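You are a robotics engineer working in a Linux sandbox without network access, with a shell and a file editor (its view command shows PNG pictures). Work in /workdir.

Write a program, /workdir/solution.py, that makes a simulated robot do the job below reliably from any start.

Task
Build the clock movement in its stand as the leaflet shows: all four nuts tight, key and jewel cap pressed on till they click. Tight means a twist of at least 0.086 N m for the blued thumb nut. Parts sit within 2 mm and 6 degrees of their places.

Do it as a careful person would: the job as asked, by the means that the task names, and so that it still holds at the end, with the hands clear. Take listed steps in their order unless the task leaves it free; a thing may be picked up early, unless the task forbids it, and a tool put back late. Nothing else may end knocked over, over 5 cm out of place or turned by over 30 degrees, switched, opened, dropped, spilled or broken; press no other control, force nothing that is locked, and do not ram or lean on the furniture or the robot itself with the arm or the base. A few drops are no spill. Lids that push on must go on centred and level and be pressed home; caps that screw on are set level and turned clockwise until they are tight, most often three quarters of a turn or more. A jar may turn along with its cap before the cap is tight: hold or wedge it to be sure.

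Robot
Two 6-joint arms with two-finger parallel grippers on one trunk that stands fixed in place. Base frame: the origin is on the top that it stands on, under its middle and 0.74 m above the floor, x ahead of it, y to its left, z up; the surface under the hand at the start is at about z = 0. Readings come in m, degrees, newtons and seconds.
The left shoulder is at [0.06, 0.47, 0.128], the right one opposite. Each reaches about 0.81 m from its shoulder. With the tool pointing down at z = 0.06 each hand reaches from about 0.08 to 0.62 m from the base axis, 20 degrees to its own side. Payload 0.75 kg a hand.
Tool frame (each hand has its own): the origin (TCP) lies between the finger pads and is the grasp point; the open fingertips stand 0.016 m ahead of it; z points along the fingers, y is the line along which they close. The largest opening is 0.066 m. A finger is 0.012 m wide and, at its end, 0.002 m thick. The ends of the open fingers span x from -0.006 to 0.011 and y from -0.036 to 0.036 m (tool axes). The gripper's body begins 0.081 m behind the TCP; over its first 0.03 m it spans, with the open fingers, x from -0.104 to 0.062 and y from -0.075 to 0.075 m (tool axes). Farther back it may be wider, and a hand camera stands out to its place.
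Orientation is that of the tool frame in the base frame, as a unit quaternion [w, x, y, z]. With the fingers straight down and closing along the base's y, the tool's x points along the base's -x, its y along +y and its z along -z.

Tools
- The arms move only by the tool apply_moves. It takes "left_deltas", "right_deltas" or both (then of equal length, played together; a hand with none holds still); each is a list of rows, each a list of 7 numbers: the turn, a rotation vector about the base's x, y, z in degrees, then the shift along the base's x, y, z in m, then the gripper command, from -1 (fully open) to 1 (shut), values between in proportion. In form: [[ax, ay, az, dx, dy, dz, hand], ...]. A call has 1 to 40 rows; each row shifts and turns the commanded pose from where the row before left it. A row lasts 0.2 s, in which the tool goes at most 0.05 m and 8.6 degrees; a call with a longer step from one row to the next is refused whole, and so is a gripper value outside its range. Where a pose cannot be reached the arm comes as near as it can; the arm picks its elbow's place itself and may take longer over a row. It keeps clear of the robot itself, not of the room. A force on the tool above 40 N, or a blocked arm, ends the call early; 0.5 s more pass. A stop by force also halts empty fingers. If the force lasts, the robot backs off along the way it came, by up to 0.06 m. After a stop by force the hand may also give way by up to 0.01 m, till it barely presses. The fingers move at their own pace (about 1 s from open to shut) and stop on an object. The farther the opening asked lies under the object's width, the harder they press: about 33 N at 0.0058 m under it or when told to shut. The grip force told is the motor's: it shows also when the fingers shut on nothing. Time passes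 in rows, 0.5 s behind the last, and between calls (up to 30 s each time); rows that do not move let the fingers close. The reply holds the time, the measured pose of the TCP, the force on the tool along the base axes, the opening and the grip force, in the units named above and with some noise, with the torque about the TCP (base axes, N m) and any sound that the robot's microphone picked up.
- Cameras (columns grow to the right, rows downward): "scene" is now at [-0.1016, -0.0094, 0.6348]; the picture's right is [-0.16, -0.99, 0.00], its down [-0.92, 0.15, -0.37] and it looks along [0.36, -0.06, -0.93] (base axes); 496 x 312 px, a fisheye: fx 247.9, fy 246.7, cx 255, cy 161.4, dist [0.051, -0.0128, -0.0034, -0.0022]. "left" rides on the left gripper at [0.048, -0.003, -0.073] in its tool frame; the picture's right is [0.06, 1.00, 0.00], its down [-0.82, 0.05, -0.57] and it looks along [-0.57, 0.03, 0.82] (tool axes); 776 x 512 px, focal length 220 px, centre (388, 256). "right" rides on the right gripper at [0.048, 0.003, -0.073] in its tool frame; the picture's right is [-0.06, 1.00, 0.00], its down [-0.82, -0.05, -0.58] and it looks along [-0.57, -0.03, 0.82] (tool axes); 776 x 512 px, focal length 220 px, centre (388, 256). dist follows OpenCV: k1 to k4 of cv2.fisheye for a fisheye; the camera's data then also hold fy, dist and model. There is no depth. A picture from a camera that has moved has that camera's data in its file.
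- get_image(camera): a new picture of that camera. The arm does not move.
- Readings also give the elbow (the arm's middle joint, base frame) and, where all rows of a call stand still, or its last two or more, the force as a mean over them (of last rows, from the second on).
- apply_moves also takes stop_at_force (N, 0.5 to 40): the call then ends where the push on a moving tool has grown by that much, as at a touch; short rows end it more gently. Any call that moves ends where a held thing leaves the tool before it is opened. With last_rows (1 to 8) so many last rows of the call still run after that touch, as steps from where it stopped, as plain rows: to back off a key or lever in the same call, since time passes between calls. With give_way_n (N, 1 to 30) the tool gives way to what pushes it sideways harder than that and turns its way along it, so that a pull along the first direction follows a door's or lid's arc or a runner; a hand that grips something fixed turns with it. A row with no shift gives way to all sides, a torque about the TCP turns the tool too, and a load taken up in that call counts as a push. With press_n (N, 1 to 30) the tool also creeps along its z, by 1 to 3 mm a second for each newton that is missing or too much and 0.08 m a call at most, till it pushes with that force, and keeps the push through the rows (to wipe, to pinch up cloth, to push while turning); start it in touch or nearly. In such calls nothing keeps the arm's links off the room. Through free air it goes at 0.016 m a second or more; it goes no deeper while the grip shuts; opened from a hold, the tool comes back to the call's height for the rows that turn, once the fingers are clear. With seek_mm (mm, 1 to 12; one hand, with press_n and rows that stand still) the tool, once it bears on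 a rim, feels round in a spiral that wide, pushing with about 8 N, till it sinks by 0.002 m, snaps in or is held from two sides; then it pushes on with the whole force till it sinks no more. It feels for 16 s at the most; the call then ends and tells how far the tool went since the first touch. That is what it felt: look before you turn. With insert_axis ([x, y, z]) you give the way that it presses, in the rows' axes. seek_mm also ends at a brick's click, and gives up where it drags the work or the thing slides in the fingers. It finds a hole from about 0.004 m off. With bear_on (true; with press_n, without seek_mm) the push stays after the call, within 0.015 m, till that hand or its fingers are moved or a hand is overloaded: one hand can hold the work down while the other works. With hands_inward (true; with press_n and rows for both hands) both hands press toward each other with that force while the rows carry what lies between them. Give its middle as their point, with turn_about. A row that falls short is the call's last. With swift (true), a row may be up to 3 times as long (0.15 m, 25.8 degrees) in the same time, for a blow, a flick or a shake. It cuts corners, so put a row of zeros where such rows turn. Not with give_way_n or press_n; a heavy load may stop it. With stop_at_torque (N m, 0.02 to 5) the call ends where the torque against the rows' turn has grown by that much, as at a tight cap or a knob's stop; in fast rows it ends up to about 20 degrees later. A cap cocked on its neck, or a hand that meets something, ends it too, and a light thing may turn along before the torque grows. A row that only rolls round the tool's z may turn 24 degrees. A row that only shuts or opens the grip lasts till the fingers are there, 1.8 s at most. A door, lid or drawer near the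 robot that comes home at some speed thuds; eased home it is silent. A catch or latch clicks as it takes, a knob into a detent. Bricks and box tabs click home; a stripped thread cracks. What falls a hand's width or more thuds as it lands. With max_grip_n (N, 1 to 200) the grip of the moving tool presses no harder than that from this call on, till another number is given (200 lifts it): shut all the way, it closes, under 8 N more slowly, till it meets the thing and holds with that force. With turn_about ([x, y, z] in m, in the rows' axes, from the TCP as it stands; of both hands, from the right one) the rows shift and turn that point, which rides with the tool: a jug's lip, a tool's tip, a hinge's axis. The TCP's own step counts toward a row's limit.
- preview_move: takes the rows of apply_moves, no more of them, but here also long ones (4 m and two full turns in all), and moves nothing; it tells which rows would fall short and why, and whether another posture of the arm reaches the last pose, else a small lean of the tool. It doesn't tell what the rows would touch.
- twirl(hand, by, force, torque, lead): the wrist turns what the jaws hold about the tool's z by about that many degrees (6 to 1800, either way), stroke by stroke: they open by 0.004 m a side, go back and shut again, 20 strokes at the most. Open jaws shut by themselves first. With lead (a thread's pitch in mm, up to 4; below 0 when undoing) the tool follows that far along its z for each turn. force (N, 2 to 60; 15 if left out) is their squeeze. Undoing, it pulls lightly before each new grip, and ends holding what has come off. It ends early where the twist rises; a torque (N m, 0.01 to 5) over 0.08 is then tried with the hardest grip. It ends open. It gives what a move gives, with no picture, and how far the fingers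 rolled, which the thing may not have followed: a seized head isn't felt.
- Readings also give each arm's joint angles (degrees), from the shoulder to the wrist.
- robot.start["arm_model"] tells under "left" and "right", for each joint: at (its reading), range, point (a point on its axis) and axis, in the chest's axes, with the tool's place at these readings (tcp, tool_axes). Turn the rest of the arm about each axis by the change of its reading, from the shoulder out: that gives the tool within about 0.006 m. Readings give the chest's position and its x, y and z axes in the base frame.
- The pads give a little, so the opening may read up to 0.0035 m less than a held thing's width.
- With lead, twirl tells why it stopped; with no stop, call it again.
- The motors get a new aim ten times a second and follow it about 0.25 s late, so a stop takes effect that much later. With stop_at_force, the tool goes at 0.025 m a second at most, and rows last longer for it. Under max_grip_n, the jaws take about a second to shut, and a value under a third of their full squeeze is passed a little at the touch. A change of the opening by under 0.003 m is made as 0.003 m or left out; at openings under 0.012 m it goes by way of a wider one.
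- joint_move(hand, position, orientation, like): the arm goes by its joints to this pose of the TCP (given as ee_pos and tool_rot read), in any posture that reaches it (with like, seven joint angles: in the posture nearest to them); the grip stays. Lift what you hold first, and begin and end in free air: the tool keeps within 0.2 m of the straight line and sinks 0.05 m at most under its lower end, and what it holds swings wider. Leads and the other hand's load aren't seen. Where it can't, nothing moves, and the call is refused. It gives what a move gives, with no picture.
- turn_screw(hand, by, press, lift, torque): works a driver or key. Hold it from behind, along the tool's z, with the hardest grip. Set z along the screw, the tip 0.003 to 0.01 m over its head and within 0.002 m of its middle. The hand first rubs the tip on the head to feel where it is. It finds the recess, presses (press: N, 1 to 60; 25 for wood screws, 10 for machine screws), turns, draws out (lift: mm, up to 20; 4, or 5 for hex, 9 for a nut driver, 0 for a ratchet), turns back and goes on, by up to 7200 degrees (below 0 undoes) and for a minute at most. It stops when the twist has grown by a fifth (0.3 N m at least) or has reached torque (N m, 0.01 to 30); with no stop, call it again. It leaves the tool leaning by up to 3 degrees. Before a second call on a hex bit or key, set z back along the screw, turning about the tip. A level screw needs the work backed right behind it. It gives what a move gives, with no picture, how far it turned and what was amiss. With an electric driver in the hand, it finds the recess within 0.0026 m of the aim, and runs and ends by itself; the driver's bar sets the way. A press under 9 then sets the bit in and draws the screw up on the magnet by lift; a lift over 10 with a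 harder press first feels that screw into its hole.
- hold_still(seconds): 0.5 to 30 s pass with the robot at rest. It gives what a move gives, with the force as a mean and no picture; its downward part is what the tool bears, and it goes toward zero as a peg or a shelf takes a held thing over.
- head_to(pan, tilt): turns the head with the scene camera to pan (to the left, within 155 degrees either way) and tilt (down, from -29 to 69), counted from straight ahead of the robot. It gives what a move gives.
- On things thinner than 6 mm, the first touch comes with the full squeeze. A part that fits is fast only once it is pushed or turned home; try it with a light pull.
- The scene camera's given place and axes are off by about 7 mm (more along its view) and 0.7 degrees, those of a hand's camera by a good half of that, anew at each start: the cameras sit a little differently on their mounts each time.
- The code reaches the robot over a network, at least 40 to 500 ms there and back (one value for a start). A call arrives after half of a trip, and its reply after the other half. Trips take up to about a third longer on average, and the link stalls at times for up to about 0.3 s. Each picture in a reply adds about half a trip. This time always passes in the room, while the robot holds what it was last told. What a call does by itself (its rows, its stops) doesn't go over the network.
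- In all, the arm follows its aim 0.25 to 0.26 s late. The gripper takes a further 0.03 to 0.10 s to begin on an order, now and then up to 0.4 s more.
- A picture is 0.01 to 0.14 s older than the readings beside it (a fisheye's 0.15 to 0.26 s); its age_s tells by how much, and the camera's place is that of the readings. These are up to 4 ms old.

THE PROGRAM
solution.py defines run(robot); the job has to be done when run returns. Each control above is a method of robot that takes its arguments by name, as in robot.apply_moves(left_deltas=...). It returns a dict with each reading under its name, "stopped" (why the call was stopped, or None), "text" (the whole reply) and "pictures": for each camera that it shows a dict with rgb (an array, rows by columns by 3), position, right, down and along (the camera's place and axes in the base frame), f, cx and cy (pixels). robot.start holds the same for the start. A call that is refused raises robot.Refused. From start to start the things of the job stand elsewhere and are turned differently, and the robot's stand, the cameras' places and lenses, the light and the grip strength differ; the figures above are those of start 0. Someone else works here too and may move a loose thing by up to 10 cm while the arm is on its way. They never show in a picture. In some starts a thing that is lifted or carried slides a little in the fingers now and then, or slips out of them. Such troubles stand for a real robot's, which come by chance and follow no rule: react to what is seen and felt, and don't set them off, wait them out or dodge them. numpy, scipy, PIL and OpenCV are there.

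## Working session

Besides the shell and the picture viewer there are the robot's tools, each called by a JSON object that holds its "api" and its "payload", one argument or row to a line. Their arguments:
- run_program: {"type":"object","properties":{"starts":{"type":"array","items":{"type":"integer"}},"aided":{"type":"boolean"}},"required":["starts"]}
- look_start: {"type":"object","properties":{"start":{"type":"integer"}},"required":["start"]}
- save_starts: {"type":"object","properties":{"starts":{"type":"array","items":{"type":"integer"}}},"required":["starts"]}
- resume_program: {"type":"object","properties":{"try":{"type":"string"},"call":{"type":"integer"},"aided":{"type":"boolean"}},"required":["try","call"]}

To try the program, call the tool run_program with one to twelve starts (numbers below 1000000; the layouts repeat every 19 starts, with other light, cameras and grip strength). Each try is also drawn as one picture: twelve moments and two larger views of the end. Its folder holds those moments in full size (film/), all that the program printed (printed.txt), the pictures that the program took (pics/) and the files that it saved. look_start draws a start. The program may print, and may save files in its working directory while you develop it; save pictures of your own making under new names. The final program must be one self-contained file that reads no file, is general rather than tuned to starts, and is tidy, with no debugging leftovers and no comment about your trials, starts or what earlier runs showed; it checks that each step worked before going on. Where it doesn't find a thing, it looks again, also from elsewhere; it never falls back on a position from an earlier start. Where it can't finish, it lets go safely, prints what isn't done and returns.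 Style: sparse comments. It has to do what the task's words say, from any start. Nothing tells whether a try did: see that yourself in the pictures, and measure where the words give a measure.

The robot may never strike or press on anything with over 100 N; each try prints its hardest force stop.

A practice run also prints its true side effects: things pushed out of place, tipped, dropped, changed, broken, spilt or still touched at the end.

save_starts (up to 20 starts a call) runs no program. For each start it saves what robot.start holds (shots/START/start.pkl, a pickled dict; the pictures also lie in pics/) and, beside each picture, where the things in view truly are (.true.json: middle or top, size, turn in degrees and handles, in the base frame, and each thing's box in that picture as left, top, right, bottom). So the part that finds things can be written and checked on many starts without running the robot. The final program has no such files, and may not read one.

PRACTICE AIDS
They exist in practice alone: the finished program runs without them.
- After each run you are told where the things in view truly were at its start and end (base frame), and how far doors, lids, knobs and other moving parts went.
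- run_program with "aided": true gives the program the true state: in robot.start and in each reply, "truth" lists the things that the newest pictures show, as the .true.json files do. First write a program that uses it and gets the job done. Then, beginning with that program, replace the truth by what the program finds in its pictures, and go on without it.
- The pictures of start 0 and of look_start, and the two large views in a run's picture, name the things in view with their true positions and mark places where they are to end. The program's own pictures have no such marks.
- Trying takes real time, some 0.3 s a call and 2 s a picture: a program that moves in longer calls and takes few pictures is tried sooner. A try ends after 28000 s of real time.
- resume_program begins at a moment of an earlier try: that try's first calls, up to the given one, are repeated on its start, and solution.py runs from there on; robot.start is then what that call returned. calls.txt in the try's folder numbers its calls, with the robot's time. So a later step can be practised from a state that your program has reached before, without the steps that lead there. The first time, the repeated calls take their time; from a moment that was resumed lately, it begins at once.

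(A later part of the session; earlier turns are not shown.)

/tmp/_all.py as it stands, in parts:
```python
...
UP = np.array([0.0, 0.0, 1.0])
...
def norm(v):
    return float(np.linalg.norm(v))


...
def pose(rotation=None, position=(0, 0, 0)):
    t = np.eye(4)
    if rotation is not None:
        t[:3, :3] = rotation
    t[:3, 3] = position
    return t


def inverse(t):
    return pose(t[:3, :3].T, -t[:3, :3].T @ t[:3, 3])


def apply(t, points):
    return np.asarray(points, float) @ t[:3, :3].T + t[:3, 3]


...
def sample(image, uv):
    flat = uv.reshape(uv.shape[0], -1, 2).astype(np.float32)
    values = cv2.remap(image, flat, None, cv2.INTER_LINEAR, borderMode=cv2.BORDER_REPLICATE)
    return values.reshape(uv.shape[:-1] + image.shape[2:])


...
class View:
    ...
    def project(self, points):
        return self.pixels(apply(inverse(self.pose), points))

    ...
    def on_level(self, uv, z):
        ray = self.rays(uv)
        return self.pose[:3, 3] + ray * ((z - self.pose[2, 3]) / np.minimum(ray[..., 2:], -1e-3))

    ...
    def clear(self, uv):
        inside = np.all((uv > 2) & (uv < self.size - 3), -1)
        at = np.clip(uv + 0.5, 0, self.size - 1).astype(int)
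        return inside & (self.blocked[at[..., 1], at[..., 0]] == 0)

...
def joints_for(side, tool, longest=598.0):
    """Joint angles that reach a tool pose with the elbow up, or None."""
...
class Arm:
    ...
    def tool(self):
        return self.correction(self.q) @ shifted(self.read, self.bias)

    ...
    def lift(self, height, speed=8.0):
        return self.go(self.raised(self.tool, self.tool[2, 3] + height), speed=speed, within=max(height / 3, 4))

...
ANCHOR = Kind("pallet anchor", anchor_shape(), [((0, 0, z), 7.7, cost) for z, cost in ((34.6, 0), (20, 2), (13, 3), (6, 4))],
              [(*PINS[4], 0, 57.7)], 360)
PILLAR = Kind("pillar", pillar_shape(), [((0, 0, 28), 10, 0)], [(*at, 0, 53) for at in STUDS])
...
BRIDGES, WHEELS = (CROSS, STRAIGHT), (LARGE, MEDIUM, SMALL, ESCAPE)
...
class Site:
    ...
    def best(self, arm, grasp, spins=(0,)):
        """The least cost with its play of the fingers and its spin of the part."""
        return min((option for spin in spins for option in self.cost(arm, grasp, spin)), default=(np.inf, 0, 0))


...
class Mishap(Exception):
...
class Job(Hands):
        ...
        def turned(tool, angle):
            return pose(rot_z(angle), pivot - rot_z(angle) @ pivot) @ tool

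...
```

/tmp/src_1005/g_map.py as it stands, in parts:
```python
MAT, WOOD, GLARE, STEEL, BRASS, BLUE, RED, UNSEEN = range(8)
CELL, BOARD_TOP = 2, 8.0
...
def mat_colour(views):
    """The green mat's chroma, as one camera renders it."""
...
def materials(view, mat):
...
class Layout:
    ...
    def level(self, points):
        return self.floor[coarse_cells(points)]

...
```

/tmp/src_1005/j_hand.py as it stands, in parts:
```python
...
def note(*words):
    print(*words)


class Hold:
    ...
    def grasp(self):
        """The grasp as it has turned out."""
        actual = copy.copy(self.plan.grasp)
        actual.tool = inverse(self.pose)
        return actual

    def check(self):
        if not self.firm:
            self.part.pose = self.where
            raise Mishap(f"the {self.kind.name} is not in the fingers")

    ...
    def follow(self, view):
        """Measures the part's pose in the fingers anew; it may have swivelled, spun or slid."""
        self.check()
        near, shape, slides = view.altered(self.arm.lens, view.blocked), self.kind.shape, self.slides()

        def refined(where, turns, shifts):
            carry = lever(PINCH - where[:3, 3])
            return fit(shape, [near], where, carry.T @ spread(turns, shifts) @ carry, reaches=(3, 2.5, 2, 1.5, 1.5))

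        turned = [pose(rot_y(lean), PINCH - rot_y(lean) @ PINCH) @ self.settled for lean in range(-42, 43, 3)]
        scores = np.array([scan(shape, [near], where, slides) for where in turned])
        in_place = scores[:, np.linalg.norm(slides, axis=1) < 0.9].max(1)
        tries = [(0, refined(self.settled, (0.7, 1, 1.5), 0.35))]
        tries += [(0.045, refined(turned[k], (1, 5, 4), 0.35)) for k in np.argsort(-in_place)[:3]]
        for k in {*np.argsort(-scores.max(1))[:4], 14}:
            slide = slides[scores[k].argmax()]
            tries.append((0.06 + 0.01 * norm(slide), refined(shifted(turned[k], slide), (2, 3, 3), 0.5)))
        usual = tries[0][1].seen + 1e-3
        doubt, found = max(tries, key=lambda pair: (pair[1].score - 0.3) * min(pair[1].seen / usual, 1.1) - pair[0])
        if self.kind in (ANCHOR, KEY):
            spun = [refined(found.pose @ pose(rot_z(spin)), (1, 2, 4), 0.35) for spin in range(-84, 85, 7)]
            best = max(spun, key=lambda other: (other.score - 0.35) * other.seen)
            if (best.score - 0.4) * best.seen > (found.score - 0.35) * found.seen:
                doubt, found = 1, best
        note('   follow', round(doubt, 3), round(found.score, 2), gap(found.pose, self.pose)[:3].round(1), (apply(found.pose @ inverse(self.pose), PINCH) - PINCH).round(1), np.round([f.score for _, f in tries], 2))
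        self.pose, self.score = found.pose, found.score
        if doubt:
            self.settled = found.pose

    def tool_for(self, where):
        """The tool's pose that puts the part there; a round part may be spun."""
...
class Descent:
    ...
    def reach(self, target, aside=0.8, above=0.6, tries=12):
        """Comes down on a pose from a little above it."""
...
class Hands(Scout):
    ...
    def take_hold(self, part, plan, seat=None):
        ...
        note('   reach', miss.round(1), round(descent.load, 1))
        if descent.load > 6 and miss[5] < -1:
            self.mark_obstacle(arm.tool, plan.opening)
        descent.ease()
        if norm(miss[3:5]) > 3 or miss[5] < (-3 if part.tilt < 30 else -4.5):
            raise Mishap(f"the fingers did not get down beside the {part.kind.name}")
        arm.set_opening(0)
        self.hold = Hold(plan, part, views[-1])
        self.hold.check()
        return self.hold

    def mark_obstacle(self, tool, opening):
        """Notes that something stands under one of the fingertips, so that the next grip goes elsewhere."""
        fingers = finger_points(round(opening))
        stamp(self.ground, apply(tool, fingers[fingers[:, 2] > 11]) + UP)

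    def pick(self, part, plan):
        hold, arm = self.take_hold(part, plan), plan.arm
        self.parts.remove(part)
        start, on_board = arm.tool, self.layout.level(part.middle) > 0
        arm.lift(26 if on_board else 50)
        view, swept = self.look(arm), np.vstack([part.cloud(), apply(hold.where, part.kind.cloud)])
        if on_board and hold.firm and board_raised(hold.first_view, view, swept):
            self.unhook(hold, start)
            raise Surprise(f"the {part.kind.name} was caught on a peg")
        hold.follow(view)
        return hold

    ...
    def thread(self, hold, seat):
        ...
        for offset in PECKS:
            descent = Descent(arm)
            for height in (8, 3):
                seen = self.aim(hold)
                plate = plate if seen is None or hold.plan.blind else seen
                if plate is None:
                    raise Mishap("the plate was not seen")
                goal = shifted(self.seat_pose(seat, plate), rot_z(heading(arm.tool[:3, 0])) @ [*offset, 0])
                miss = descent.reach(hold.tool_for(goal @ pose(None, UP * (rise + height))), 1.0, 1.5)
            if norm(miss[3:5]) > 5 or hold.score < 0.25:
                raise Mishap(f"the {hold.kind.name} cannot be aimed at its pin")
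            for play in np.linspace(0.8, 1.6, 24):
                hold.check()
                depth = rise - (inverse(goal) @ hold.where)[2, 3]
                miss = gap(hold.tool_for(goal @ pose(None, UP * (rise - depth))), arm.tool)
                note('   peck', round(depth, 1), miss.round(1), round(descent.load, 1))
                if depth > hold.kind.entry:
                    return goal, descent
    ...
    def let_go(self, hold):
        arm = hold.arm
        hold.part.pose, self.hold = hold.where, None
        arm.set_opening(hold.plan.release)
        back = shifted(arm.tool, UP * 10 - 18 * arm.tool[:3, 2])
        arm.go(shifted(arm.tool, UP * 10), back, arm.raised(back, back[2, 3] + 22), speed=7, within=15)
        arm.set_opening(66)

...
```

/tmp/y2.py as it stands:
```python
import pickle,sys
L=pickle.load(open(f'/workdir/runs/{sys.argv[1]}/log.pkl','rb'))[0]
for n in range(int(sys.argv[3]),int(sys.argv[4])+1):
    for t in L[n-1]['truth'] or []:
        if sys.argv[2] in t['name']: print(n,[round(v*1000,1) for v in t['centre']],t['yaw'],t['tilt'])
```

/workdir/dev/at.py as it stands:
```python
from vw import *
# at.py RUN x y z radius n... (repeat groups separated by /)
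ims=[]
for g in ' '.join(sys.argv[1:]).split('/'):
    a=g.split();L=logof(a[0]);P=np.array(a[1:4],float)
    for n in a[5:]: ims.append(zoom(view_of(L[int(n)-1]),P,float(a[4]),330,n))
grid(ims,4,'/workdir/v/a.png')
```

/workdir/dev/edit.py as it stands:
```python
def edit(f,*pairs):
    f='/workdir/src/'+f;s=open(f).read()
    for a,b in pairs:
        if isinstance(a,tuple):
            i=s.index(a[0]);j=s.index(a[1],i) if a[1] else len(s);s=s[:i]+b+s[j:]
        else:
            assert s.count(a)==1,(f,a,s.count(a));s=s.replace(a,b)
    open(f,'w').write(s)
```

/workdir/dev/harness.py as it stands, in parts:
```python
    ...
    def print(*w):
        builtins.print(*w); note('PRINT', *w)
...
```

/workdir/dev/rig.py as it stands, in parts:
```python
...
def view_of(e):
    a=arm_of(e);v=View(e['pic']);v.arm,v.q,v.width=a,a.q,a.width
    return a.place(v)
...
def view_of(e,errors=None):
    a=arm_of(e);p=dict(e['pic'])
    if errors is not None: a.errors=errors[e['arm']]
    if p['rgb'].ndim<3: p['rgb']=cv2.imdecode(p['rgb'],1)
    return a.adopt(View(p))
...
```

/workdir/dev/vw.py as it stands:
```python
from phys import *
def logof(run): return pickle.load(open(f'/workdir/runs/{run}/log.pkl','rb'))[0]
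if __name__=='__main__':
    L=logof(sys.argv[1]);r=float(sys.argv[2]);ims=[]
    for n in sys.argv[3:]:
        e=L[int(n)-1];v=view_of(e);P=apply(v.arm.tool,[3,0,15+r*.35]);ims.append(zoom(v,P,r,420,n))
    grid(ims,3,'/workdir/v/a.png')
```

```bash
cd /workdir/dev; python - <<'E'
from edit import edit
edit('j_hand.py',
("""        tries = [(0, refined(self.settled, (0.7, 1, 1.5), 0.35))]
        tries += [(0.045, refined(turned[k], (1, 5, 4), 0.35)) for k in np.argsort(-in_place)[:3]]
""","""        # The anchor is seen end on, so its lean shows only faintly.
        tries, wary = [(0, refined(self.settled, (0.7, 1, 1.5), 0.35))], 0.06 * (self.kind is ANCHOR)
        tries += [(0.045 + wary, refined(turned[k], (1, 5, 4), 0.35)) for k in np.argsort(-in_place)[:3]]
"""),
("tries.append((0.06 + 0.01 * norm(slide),","tries.append((0.06 + wary + 0.01 * norm(slide),"),
("""            if (best.score - 0.4) * best.seen > (found.score - 0.35) * found.seen:
                doubt, found = 1, best
""","""            if (best.score - 0.4) * best.seen > max((found.score - 0.35) * found.seen, 0):
                doubt, found = 1, best
        if found.score < 0.29:
            doubt, found = tries[0]
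"""),
("""                miss = descent.reach(hold.tool_for(goal @ pose(None, UP * (rise + height))), 1.0, 1.5)
""","""                tool = hold.tool_for(goal @ pose(None, UP * (rise + height)))
                if joints_for(arm.side, tool, 601) is None:
                    raise Mishap(f"the {hold.kind.name} has swivelled out of reach")
                miss = descent.reach(tool, 1.0, 1.5)
"""),
("""            hold.check()
            if height < 6.5 or hold.kind is ANCHOR and depth > 9:
                return self.let_go(hold)
""","""            hold.check()
            # A slender part can also go down beside its pin.
            aside = norm(apply(inverse(goal) @ hold.where, hold.plan.grasp.point)[:2]) * (hold.kind in (ANCHOR, PILLAR))
            note('   aside', round(aside, 1))
            if aside < 3 and (height < 6.5 or hold.kind is ANCHOR and depth > 9):
                return self.let_go(hold)
"""))
E
cd /workdir; grep -n -B8 -A3 "caught on a peg" runs/043_start149/notes.txt | cut -c1-170; grep -n -A28 "^def board_raised" src/g_map.py; grep -h "raised" runs/04*/notes.txt | awk '{print $5}' | sort -n | uniq -c | tr '\n' ';'
```

```text
294-[1206s 172p 780m]    inspect 0.54 0.59 [-0.2  0.2  0.   0.1 -0.   0.9] [0.54 0.53 0.2  0.18 0.11]
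295-[1206s 172p 780m] cross bridge at [ 416. -146.   21.] tilt 1 right 90 10 cost 0.1 direct
296-[1208s 173p 782m]    sight 0.6 [ 0.3 -0.  -0.  -0.6  0.4  1.3]
297-[1210s 174p 784m]    sight 0.59 [ 0.2  0.1  0.1 -0.2 -0.  -0.1]
298-[1210s 174p 784m]    lead 0.54
299-[1215s 174p 794m]    reach [-0.3  0.1  0.6 -0.9  0.   0.6] 1.4
300-[1219s 175p 798m]    raised 217
301-[1397s 220p 902m] identify 36 6 [('straight bridge', array([428., -51.,  21.]), 0, np.float64(0.5)), ('cross bridge', array([ 415., -145.,   22.]), 1, np.float64(0.45
302:[1402s 220p 902m] PRINT Trying again: the cross bridge was caught on a peg.
303-[1402s 220p 902m] cross bridge at [ 415. -146.   23.] tilt 0 right 90 0 cost 0.5 direct
304-[1411s 221p 904m]    sight 0.5 [ 0.1  0.1 -0.1 -0.2  0.3 -0.4]
305-[1413s 222p 906m]    sight 0.5 [ 0.2  0.2  0.1 -0.1  0.1  0.3]
--
331-[1455s 226p 948m]    inspect 0.46 0.74 [-1.3 -0.4 -0.1  0.4 -0.2  0.1] [0.46 0.46 0.23 0.14 0.12]
332-[1455s 226p 948m] straight bridge at [429. -52.  22.] tilt 1 right 270 10 cost 0.4 direct
333-[1458s 227p 950m]    sight 0.57 [ 0.  -0.  -0.1 -0.6  0.5  0.9]
334-[1459s 228p 952m]    sight 0.53 [ 0.1  0.3 -0.   0.  -0.   0. ]
335-[1459s 228p 952m]    lead 0.25
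336-[1462s 228p 958m]    reach [-0.2 -0.1  0.2  0.2  0.4  0.6] -1.2
337-[1465s 229p 962m]    raised 436
338-[1587s 268p 1065m] identify 31 7 [('straight bridge', array([432., -48.,  20.]), 0, np.float64(0.49)), ('winding key', array([352., 205.,  14.]), 90, np.float64(0.46)
339:[1591s 268p 1065m] PRINT Trying again: the straight bridge was caught on a peg.
340-[1591s 268p 1065m] straight bridge at [433. -50.  22.] tilt 1 right 270 20 cost 1.3 direct
341-[1597s 269p 1068m]    sight 0.59 [ 0.   0.2  0.2 -0.5 -0.   0.7]
342-[1599s 270p 1070m]    sight 0.57 [ 0.1  0.5 -0.1 -0.2  0.1  0.5]
343-[1599s 270p 1070m]    lead 0.4
344-[1603s 270p 1077m]    reach [-0.   0.  -0.   0.4  0.   0.5] 2.7
345-[1606s 271p 1081m]    raised 369
346-[1714s 305p 1173m] identify 31 9 [] -> []
347:[1718s 305p 1173m] PRINT Trying again: the straight bridge was caught on a peg.
348-[1718s 305p 1173m] straight bridge at [434. -44.  19.] tilt 0 right 90 0 cost 1.8 direct
349-[1731s 306p 1176m]    sight 0.74 [-0.   0.   0.4  2.5 -1.2  3. ]
350-[1733s 307p 1178m]    sight 0.72 [-0.1 -0.1  0.  -0.2 -0.   0.3]
87:def board_raised(before, after, cloud):
88-    """Whether wood has come to cover what was bare mat near a part."""
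89-    points = after.on_level(np.dstack(np.meshgrid(*map(np.arange, after.size))), BOARD_TOP)
90-    was_mat = sample(np.uint8(materials(before, before.arm.mat) == MAT) * 255, before.project(points)) > 200
91-    near = (np.linalg.norm(points - cloud.mean(0), axis=2) < 150) & before.clear(before.project(points)) & ~covered(after, cloud, 6)
92-    newly = np.uint8(near & was_mat & (materials(after, after.arm.mat) == WOOD))
93-    note('   raised', cv2.erode(newly, np.ones((5, 5))).sum())
94-    return cv2.erode(newly, np.ones((5, 5))).sum() > 150
95-
96-
97-class Layout:
98-    """What a round of views tells of the bench: boards, tall things, and small things standing about."""
99-
100-    def __init__(self, views, plate, earlier=None):
101-        self.views, self.plate, self.known = views, plate, []
102-        self.taken = (FIXED > 0) | inside(plate, (90, 52))
103-        for view in views:
104-            self.prepare(view)
105-        self.boards = earlier.boards if earlier else self.find_boards()
106-        self.floor = sum((inside(*board) for board in self.boards), 0 * FIXED).clip(0, 1) * BOARD_TOP
107-        self.tall = earlier.tall if earlier else self.find_tall()
108-        self.clutter = earlier.clutter if earlier else 0 * self.floor
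109-        self.shunned = cv2.dilate(np.maximum(self.tall, FIXED), disc(14)) > 0
110-        for view in views:
111-            self.mark_oddities(view)
112-
113-    def add(self, view):
114-        self.prepare(view)
115-        self.mark_oddities(view)
     98 0;      1 217;      1 369;      1 436;      1 1243;      1 1681;      1 1948;      1 2080;      1 2320;
```

```bash
cd /workdir; cat > /tmp/full.py <<'E'
import sys; sys.path.insert(0,'/workdir/dev')
from vw import *
L=logof(sys.argv[1]);ims=[]
for n in sys.argv[2:]:
    im=cv2.imdecode(L[int(n)-1]['pic']['rgb'],1)[:,:,::-1].copy()
    im=im[:, 100:700]
    cv2.putText(im,n,(5,20),0,0.7,(0,255,255),2); ims.append(im)
rows=[np.hstack(ims[i:i+2]) for i in range(0,len(ims),2)]
cv2.imwrite('/workdir/v/a.png',np.vstack(rows))
E
python /tmp/full.py 043_start149 174 175 228 229 270 271; python /tmp/y2.py 043_start149 rack 173 176;  python /tmp/y2.py 043_start149 "straight" 227 230
```

```text
227 [423.0, -54.0, 20.0] -98.0 0
228 [423.0, -54.0, 20.0] -98.0 0
229 [425.0, -54.0, 46.0] -98.0 0
230 [427.0, -53.0, 20.0] -97.0 0
```

View /workdir/v/a.png

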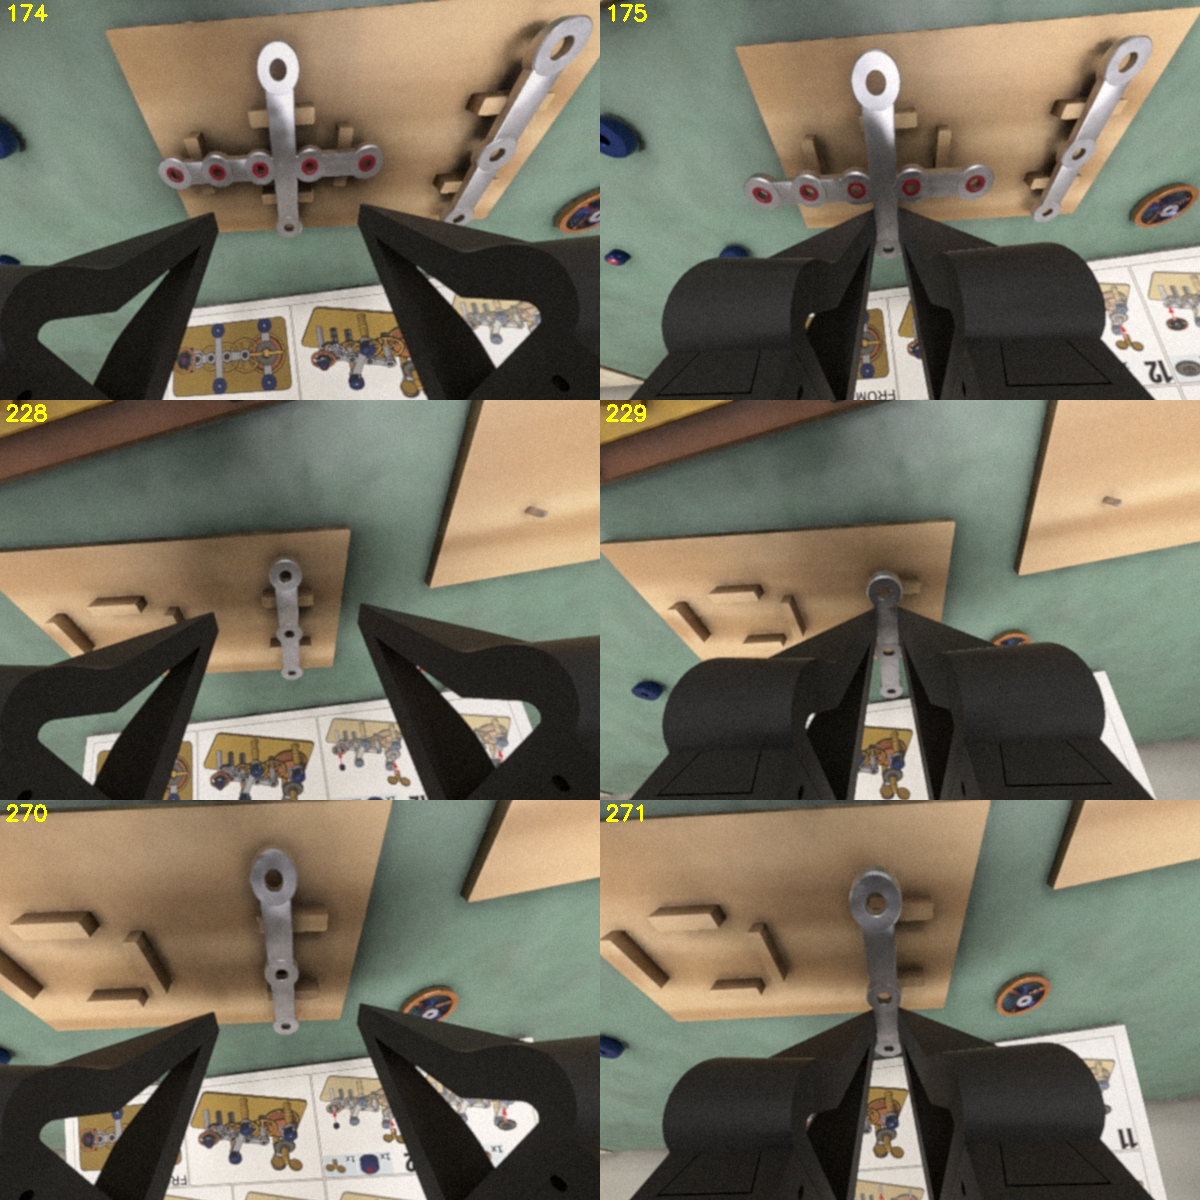

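```bash
cd /workdir; for r in runs/03* runs/04*; do [ -f $r/notes.txt ] && awk -v r=$(basename $r) '/ at \[/{k=$4" "$5} /raised/{ if ($5+0>0) print r, k, $2, $5}' $r/notes.txt; done | tr '\n' ';'; cat > /tmp/br.py <<'E'
import sys; sys.path.insert(0,'/workdir/dev')
from vw import *
ims=[]
for run,n in [a.split(':') for a in sys.argv[1:]]:
    L=logof(run);n=int(n)
    before,after=view_of(L[n-2]),view_of(L[n-1])
    print([a for a in dir(after.arm) if not a.startswith('_')][:0])
    for v in (before,after):
        if not hasattr(v.arm,'mat'): v.arm.mat=MATCOL(v) if 'MATCOL' in globals() else None
    ims.append((before,after))
E
grep -n "\.mat\b" src/*.py | cut -c1-200; grep -n -A22 "^def materials" src/*.py | cut -c1-200
```

```text
038_start22 balance wheel 62p 1276;038_start22 balance wheel 63p 1281;038_start22 balance wheel 64p 1245;038_start22 balance wheel 65p 1414;038_start22 balance wheel 66p 1414;038_start3 balance wheel 60p 1846;038_start3 balance wheel 61p 1259;038_start3 balance wheel 62p 1522;038_start3 balance wheel 63p 1116;038_start3 balance wheel 64p 1206;038_start41 balance wheel 62p 3474;038_start41 balance wheel 63p 667;038_start41 balance wheel 64p 3287;038_start41 balance wheel 65p 1829;038_start41 balance wheel 66p 1094;038_start60 balance wheel 60p 4278;038_start60 balance wheel 61p 2636;038_start60 balance wheel 62p 2368;038_start60 balance wheel 63p 1805;038_start60 balance wheel 64p 1422;039_start22 balance wheel 62p 1336;039_start3 balance wheel 60p 1319;039_start3 balance wheel 69p 1872;039_start3 balance wheel 78p 393;039_start41 balance wheel 62p 2693;039_start60 balance wheel 60p 2771;040_start22 balance wheel 62p 1243;040_start41 balance wheel 62p 2320;040_start60 balance wheel 60p 1681;040_start60 balance wheel 98p 1948;041_start117 balance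 wheel 187p 2080;043_start149 cross bridge 175p 217;043_start149 straight bridge 229p 436;043_start149 straight bridge 271p 369;src/g_map.py:90:    was_mat = sample(np.uint8(materials(before, before.arm.mat) == MAT) * 255, before.project(points)) > 200
src/g_map.py:92:    newly = np.uint8(near & was_mat & (materials(after, after.arm.mat) == WOOD))
src/g_map.py:121:        view.materials = materials(view, view.arm.mat)
src/h_bench.py:169:            arm.mat = mat_colour([view for view in views if view.arm is arm])
src/g_map.py:24:def materials(view, mat):
src/g_map.py-25-    red, blue, light = chroma(view.rgb)
src/g_map.py-26-    red, blue, coded = red - mat[0], blue - mat[1], np.clip(light * 40, 0, 255).astype(np.uint8)
src/g_map.py-27-    even = cv2.absdiff(coded, cv2.medianBlur(coded, 15)) < 11
src/g_map.py-28-    pale = even & (blue > -0.34) & (red < 0.5)
src/g_map.py-29-    tests = {UNSEEN: view.blocked > 0, MAT: even & (np.abs(red) < 0.085) & (np.abs(blue) < 0.1),
src/g_map.py-30-             WOOD: pale & (red > 0.2) & (blue < -0.06), GLARE: pale & (view.rgb[..., 0] > 245),
src/g_map.py-31-             BLUE: blue > 0.3, RED: red > 0.55, BRASS: blue < -0.34}
src/g_map.py-32-    return np.select(list(tests.values()), list(tests), STEEL).astype(np.uint8)
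src/g_map.py-33-
src/g_map.py-34-
src/g_map.py-35-def disc(diameter):
src/g_map.py-36-    return cv2.getStructuringElement(cv2.MORPH_ELLIPSE, (int(diameter / CELL) | 1,) * 2)
src/g_map.py-37-
src/g_map.py-38-
src/g_map.py-39-def covered(view, points, margin=0):
src/g_map.py-40-    """The pixels within the hull of these points."""
src/g_map.py-41-    mask = np.zeros_like(view.blocked)
src/g_map.py-42-    ahead = points[apply(inverse(view.pose), points)[:, 2] > 5]
src/g_map.py-43-    if len(ahead):
src/g_map.py-44-        cv2.fillConvexPoly(mask, cv2.convexHull(view.project(ahead).clip(-9000, 9000).round().astype(np.int32)), 1)
src/g_map.py-45-    return cv2.dilate(mask, np.ones((2 * margin + 1,) * 2)) > 0
src/g_map.py-46-
```

```bash
cd /workdir; cat > /tmp/br.py <<'E'
import sys; sys.path.insert(0,'/workdir/dev')
from vw import *
ims=[]
for run,n in [a.split(':') for a in sys.argv[1:]]:
    L=logof(run);n=int(n)
    before,after=view_of(L[n-2]),view_of(L[n-1])
    mat=mat_colour([view_of(e) for e in L[:30] if e['arm']==L[n-1]['arm']])
    points = after.on_level(np.dstack(np.meshgrid(*map(np.arange, after.size))), BOARD_TOP)
    was_mat = sample(np.uint8(materials(before, mat) == MAT) * 255, before.project(points)) > 200
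    near = (np.linalg.norm(points - after.arm.tool[:3,3]*[1,1,0], axis=2) < 150) & before.clear(before.project(points))
    newly = cv2.erode(np.uint8(near & was_mat & (materials(after, mat) == WOOD)),np.ones((5,5)))
    print(run,n,newly.sum())
    im=after.rgb[:400,100:700,::-1].copy(); im[newly[:400,100:700]>0]=(255,0,255); ims.append(im)
rows=[np.hstack(ims[i:i+2]) for i in range(0,len(ims),2)]
cv2.imwrite('/workdir/v/a.png',np.vstack(rows))
E
timeout 200 python /tmp/br.py 043_start149:175 043_start149:229 040_start22:62 041_start117:187; grep -n -A4 "def level" src/g_map.py
```

```text
043_start149 175 220
043_start149 229 435
040_start22 62 1241
041_start117 187 2081
131:    def level(self, points):
132-        return self.floor[coarse_cells(points)]
133-
134-    def find_boards(self):
135-        wood, weight = self.share((WOOD, GLARE), BOARD_TOP)
```

View /workdir/v/a.png

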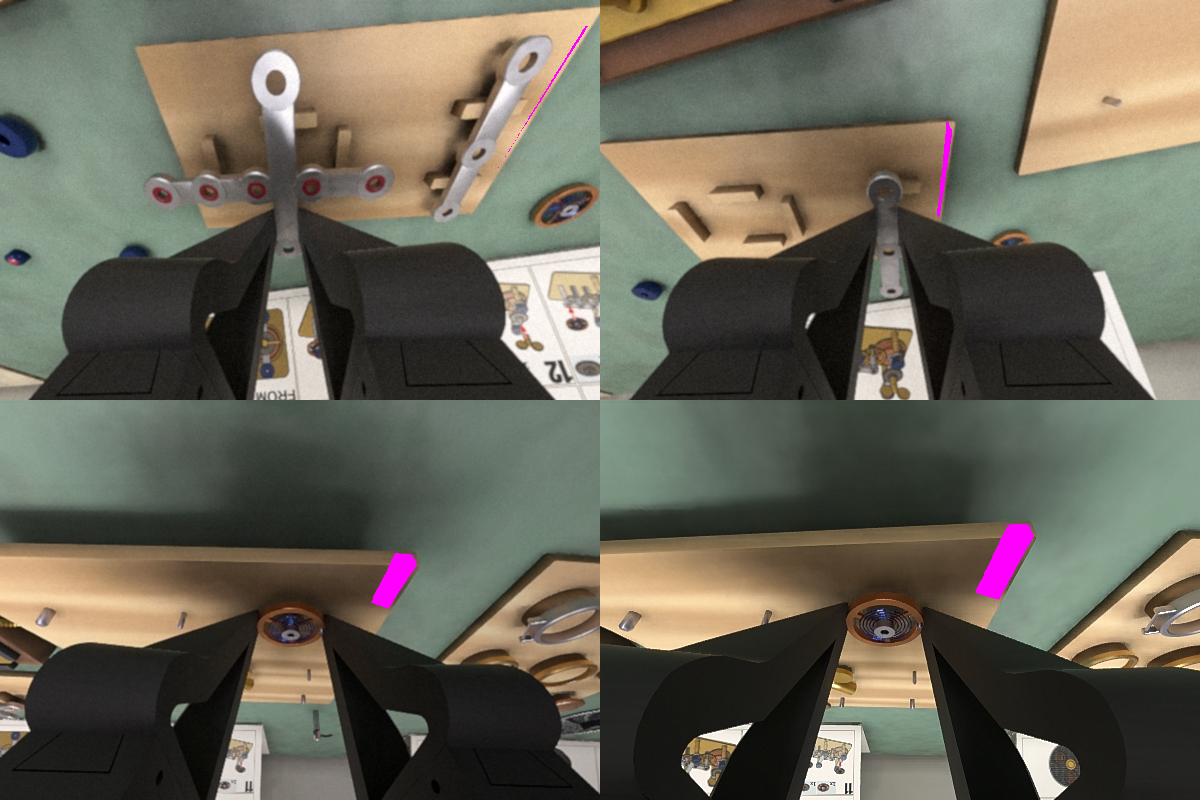

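```bash
cd /workdir/dev; python - <<'E'
from edit import edit
edit('g_map.py',
("""    note('   raised', cv2.erode(newly, np.ones((5, 5))).sum())
    return cv2.erode(newly, np.ones((5, 5))).sum() > 150
""","""    note('   raised', cv2.erode(newly, np.ones((9, 9))).sum())
    return cv2.erode(newly, np.ones((9, 9))).sum() > 120
"""))
edit('j_hand.py',
("""        start, on_board = arm.tool, self.layout.level(part.middle) > 0
        arm.lift(26 if on_board else 50)""","""        start, pegged = arm.tool, self.layout.level(part.middle) > 0 and part.kind not in BRIDGES
        arm.lift(26 if pegged else 50)"""),
("if on_board and hold.firm and","if pegged and hold.firm and"))
E
cd /workdir; sed -i 's/np.ones((5,5))/np.ones((9,9))/' /tmp/br.py; timeout 300 python /tmp/br.py 043_start149:175 043_start149:229 040_start22:62 039_start3:78 038_start41:63 038_start41:66; grep -n -B7 -A2 "not where it was" runs/043_start142/notes.txt | cut -c1-170; grep -n -B6 -A2 "not in the fingers" runs/043_start134/notes.txt | cut -c1-170
```

```text
043_start149 175 0
043_start149 229 49
040_start22 62 856
039_start3 78 0
038_start41 63 0
038_start41 66 0
101-[477s 80p 304m]    lower [0.3 0.4 1. ] 5.8 [  5.1 -13.9   6.7]
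102-[479s 80p 305m]    lower [0.4 0.4 1. ] 6.4 [  4.7 -12.9   7.3]
103-[480s 80p 306m]    lower [0.6 0.6 0.9] 8.3 [  4.1 -11.3   9.2]
104-[486s 81p 312m]    inspect 0.64 0.72 [-0.1 -0.4 -0.1 -0.  -0.1  0.8] [0.64 0.62 0.22 0.13 0.11]
105-[486s 81p 312m] escape wheel at [203. 265.  19.] tilt 1 left 30 32 cost 4.4 direct
106-[491s 82p 315m]    sight 0.59 [ 0.  -0.1  0.   0.5  0.2  0.2]
107-[492s 83p 317m]    sight 0.31 [ 0.  -0.1  0.  -0.1 -0.1  0.1]
108:[492s 83p 317m] PRINT Trying again: the escape wheel is not where it was.
109-[535s 91p 336m] identify 23 0 [('escape wheel', array([203.,  36.,  15.]), 33, np.float64(0.26))] -> []
110-[577s 93p 341m] identify 26 0 [('escape wheel', array([333., -27.,  26.]), 42, np.float64(0.28))] -> []
--
119-[647s 99p 370m]    lower [-1.2 -0.1  6.7] 0.4 [ 1.3 -0.5  3.8]
120-[648s 99p 371m]    lower [-1.1 -0.5  4.1] 0.6 [0.5 0.2 4. ]
121-[649s 99p 372m]    lower [-1.4 -1.5  4. ] 3.7 [-1.3  3.2  7.1]
122-[650s 99p 373m]    lower [-1.5 -2.6  3.9] 7.2 [-1.2  4.4 10.5]
123-[654s 99p 377m] escape wheel at [120. -30.  18.] tilt 1 right 75 10 cost 0.3 direct
124-[660s 100p 381m]    sight 0.25 [-0.   0.  -0.   6.  -6.7 -0.1]
125-[662s 101p 383m]    sight 0.18 [ 0.  -0.  -0.   0.3 -0.2 -1.5]
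126:[662s 101p 383m] PRINT Trying again: the escape wheel is not where it was.
127-[708s 109p 404m] identify 6 0 [('escape wheel', array([120., -26.,   8.]), 75, np.float64(0.41))] -> [('escape wheel', array([120., -27.,   9.]), 80, np.float64(0.53)
128-[708s 109p 404m] escape wheel at [120. -27.   9.] tilt 80 right 180 -45 cost 5.3 direct
2-[271s 57p 120m] spring barrel at [143.  22.  11.] tilt 0 left 225 10 cost 0.4 direct
3-[282s 58p 124m]    sight 0.8 [ 0.1 -0.1 -0.   0.3 -0.   0.3]
4-[284s 59p 126m]    sight 0.76 [ 0.1 -0.   0.   0.   0.1  0.5]
5-[284s 59p 126m]    lead 0.72
6-[287s 59p 132m]    reach [ 0.2 -0.1  0.1 -0.5  0.5 -0.1] -1.1
7-[289s 59p 134m]    STOPPED left stopped in row 7 (left hand): the held thing left the tool; the commanded pose is now the  [142.  25.  59.] [-1.2  2.4  0.1]
8:[290s 60p 135m] PRINT Trying again: the spring barrel is not in the fingers.
9-[313s 66p 151m] identify 7 1 [] -> []
10-[313s 66p 151m] spring barrel at [144.  25.  11.] tilt 1 left 285 0 cost 0.8 direct
```

```bash
cd /workdir/dev; python - <<'E'
from edit import edit
edit('g_map.py',
("""    note('   raised', cv2.erode(newly, np.ones((9, 9))).sum())
    return cv2.erode(newly, np.ones((9, 9))).sum() > 120
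""","""    note('   raised', cv2.erode(newly, np.ones((5, 5))).sum())
    return cv2.erode(newly, np.ones((5, 5))).sum() > 200
"""))
E
cd /workdir; sed -n 105,140p runs/043_start142/notes.txt | cut -c1-190; python /tmp/y2.py 043_start142 escape 97 101; timeout 100 python dev/at.py 043_start142 203 265 19 30 82 83
```

```text
[486s 81p 312m] escape wheel at [203. 265.  19.] tilt 1 left 30 32 cost 4.4 direct
[491s 82p 315m]    sight 0.59 [ 0.  -0.1  0.   0.5  0.2  0.2]
[492s 83p 317m]    sight 0.31 [ 0.  -0.1  0.  -0.1 -0.1  0.1]
[492s 83p 317m] PRINT Trying again: the escape wheel is not where it was.
[535s 91p 336m] identify 23 0 [('escape wheel', array([203.,  36.,  15.]), 33, np.float64(0.26))] -> []
[577s 93p 341m] identify 26 0 [('escape wheel', array([333., -27.,  26.]), 42, np.float64(0.28))] -> []
[615s 95p 346m] identify 28 0 [('escape wheel', array([120., 301.,  20.]), 75, np.float64(0.24))] -> [('escape wheel', array([120., 302.,   9.]), 74, np.float64(0.35))]
[618s 95p 346m] escape wheel at [120. 302.   9.] tilt 74 left 0 42 cost 4.4 ('RELAY', array([120., -28.,   0.]), 0)
[623s 96p 348m]    sight 0.35 [ 0.4 -0.1 -1.3  1.4  1.3 -0.1]
[625s 97p 350m]    sight 0.36 [ 0.2 -0.2 -1.1  0.2 -0.  -0.2]
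[628s 97p 356m]    reach [ 0.2  0.1  0.3  0.  -0.1 -0.2] -0.5
[631s 98p 359m]    follow 0.068 0.39 [ 0.1 14.1 -0.5] [1.  0.3 0.3] [0.31 0.34 0.31 0.31 0.33 0.36 0.37 0.39 0.42]
[638s 99p 361m]    follow 0.066 0.62 [ 1.1  0.2 -3.8] [-0.5 -0.5 -0.4] [0.49 0.48 0.51 0.48 0.59 0.62 0.62 0.49]
[647s 99p 369m]    lower [-1.2  0.1  8.6] -0.4 [-0.2  1.3  3. ]
[647s 99p 370m]    lower [-1.2 -0.1  6.7] 0.4 [ 1.3 -0.5  3.8]
[648s 99p 371m]    lower [-1.1 -0.5  4.1] 0.6 [0.5 0.2 4. ]
[649s 99p 372m]    lower [-1.4 -1.5  4. ] 3.7 [-1.3  3.2  7.1]
[650s 99p 373m]    lower [-1.5 -2.6  3.9] 7.2 [-1.2  4.4 10.5]
[654s 99p 377m] escape wheel at [120. -30.  18.] tilt 1 right 75 10 cost 0.3 direct
[660s 100p 381m]    sight 0.25 [-0.   0.  -0.   6.  -6.7 -0.1]
[662s 101p 383m]    sight 0.18 [ 0.  -0.  -0.   0.3 -0.2 -1.5]
[662s 101p 383m] PRINT Trying again: the escape wheel is not where it was.
[708s 109p 404m] identify 6 0 [('escape wheel', array([120., -26.,   8.]), 75, np.float64(0.41))] -> [('escape wheel', array([120., -27.,   9.]), 80, np.float64(0.53))]
[708s 109p 404m] escape wheel at [120. -27.   9.] tilt 80 right 180 -45 cost 5.3 direct
[715s 110p 407m]    sight 0.45 [-2.6  2.5  1.1 -1.3 -1.5  1. ]
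[717s 111p 409m]    sight 0.44 [ 0.7 -0.9  1.1  1.9  0.8  1.4]
[725s 111p 425m]    reach [-0.1 -0.   0.   0.1 -0.3 -0.4] -6.6
[729s 112p 428m]    follow 0 0.58 [0.5 0.4 2.2] [ 0.1 -0.1  0.2] [0.58 0.59 0.59 0.59 0.59 0.58 0.59 0.59]
[739s 113p 432m]    follow 0.045 0.6 [-0.2  5.9  1.3] [ 0.5 -0.   0.3] [0.51 0.6  0.53 0.6  0.6  0.59 0.59 0.6 ]
[742s 114p 434m]    follow 0 0.47 [0.2 0.1 0.5] [-0.  -0.1  0.1] [0.47 0.47 0.48 0.48 0.46 0.47 0.47 0.47]
[746s 115p 439m]    follow 0 0.44 [-0.1  0.2 -0.4] [ 0.1  0.1 -0. ] [0.44 0.45 0.44 0.44 0.44 0.44 0.44 0.35 0.31]
[748s 115p 441m]    peck -4.0 [-0.2  0.3 -0.3 -0.5 -0.7  0. ] -0.7
[748s 115p 442m]    peck -4.1 [-0.2  0.3 -0.3 -0.6 -0.9  0. ] -0.6
[749s 115p 443m]    peck -4.2 [-0.   0.1  0.2 -0.7 -1.  -0. ] -0.7
[750s 115p 444m]    peck -4.3 [-0.   0.1  0.2 -0.8 -0.9 -0. ] -1.8
[750s 115p 445m]    peck -4.2 [-0.   0.1  0.2 -0.7 -0.8 -0. ] -1.5
97 [127.0, 300.0, 8.0] 177.0 76
98 [126.0, 303.0, 54.0] -180.0 78
99 [121.0, -33.0, 67.0] 56.0 13
100 [121.0, -29.0, 8.0] 87.0 76
101 [121.0, -29.0, 8.0] 87.0 76
```

View /workdir/v/a.png

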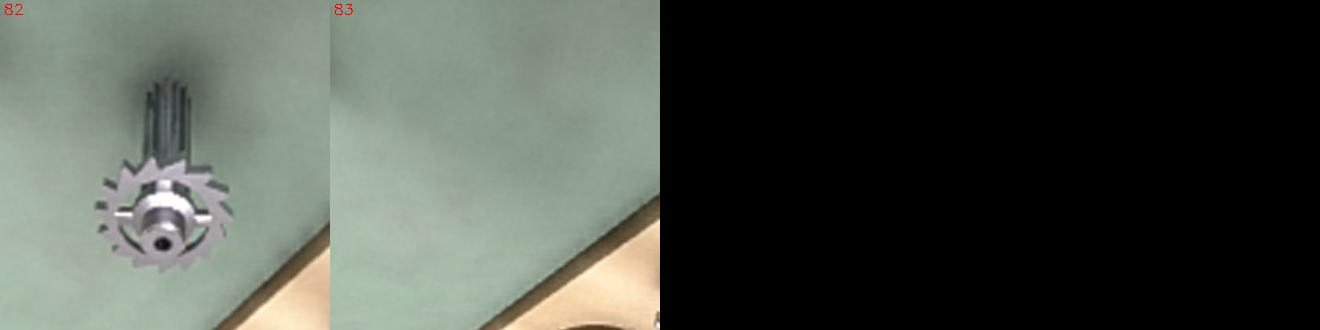

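```bash
cd /workdir; cat dev/build.py; python dev/build.py final; wc solution.py; cat > dev/lint.py <<'E'
import ast,collections,re
src=open('/workdir/solution.py').read();t=ast.parse(src)
loads=collections.Counter();attrs=collections.Counter();astores=collections.Counter()
for n in ast.walk(t):
    if isinstance(n,ast.Name) and isinstance(n.ctx,ast.Load): loads[n.id]+=1
    if isinstance(n,ast.Attribute): (attrs if isinstance(n.ctx,ast.Load) else astores)[n.attr]+=1
for n in t.body:
    names=[]
    if isinstance(n,(ast.FunctionDef,ast.ClassDef)): names=[n.name]
    elif isinstance(n,ast.Assign): names=[x.id for tt in n.targets for x in ast.walk(tt) if isinstance(x,ast.Name)]
    elif isinstance(n,(ast.Import,ast.ImportFrom)): names=[(a.asname or a.name).split('.')[0] for a in n.names]
    for x in names:
        if not loads[x] and x!='run': print('unused global',x)
    if isinstance(n,ast.ClassDef):
        for m in n.body:
            if isinstance(m,ast.FunctionDef) and not m.name.startswith('__') and not attrs[m.name]: print('unused method',n.name,m.name)
for a in astores:
    if not attrs[a]: print('attr never read',a)
for f in ast.walk(t):
    if isinstance(f,ast.FunctionDef):
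        st={n.id for n in ast.walk(f) if isinstance(n,ast.Name) and isinstance(n.ctx,ast.Store)}|{a.arg for a in f.args.args}
        ld={n.id for n in ast.walk(f) if isinstance(n,ast.Name) and isinstance(n.ctx,ast.Load)}|{n.target.id for n in ast.walk(f) if isinstance(n,ast.AugAssign) and isinstance(n.target,ast.Name)}
        for x in st-ld-{'_','self'}: print('unused local',f.name,x)
print('longest',sorted((len(l) for l in src.split('\n')),reverse=True)[:12], sum(len(l)>140 for l in src.split('\n')))
print([l.strip() for l in src.split('\n') if '#' in l])
E
python dev/lint.py
```

```text
import glob,sys,ast,re
src='\n\n'.join(open(f).read() for f in sorted(glob.glob('/workdir/src/*.py')))
mode=sys.argv[1]
if mode=='final':
    lines=src.split('\n');drop=set()
    for n in ast.walk(ast.parse(src)):
        if isinstance(n,ast.Expr) and isinstance(n.value,ast.Call) and getattr(n.value.func,'id','')=='note': drop|=set(range(n.lineno-1,n.end_lineno))
        if isinstance(n,ast.FunctionDef) and n.name=='note': drop|=set(range(n.lineno-1,n.end_lineno+2))
    src='\n'.join(l for i,l in enumerate(lines) if i not in drop)
else:
    h=open('/workdir/dev/harness.py').read()
    src+=h.replace('    #EXTRA\n',open(f'/workdir/dev/{mode}.py').read() if mode!='dev' else '')
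compile(src,'solution.py','exec');open('/workdir/solution.py','w').write(src);print(mode,src.count('\n'),'lines')
final 2561 lines
  2561  15240 123618 solution.py
unused global PROPPED
attr never read text
attr never read yaw
unused local calibrate attempt
unused local square_anchor miss
longest [157, 151, 149, 148, 146, 143, 142, 142, 140, 140, 140, 139] 8
['# Undersides have fainter edges, and only a dropped part is likely to show one.', '# A leaflet is open at its ends, so it reaches farther than it hides the mat.', '# Shutting fingers square the part and bring it to their middle.', '# The anchor is seen end on, so its lean shows only faintly.', '# The peg may have been under a finger, so the next grip goes elsewhere.', '# The key must not snap on before its turn has been checked.', '# A slender part can also go down beside its pin.', '# The pin holds it upright at any turn, which is put right afterwards.']
```

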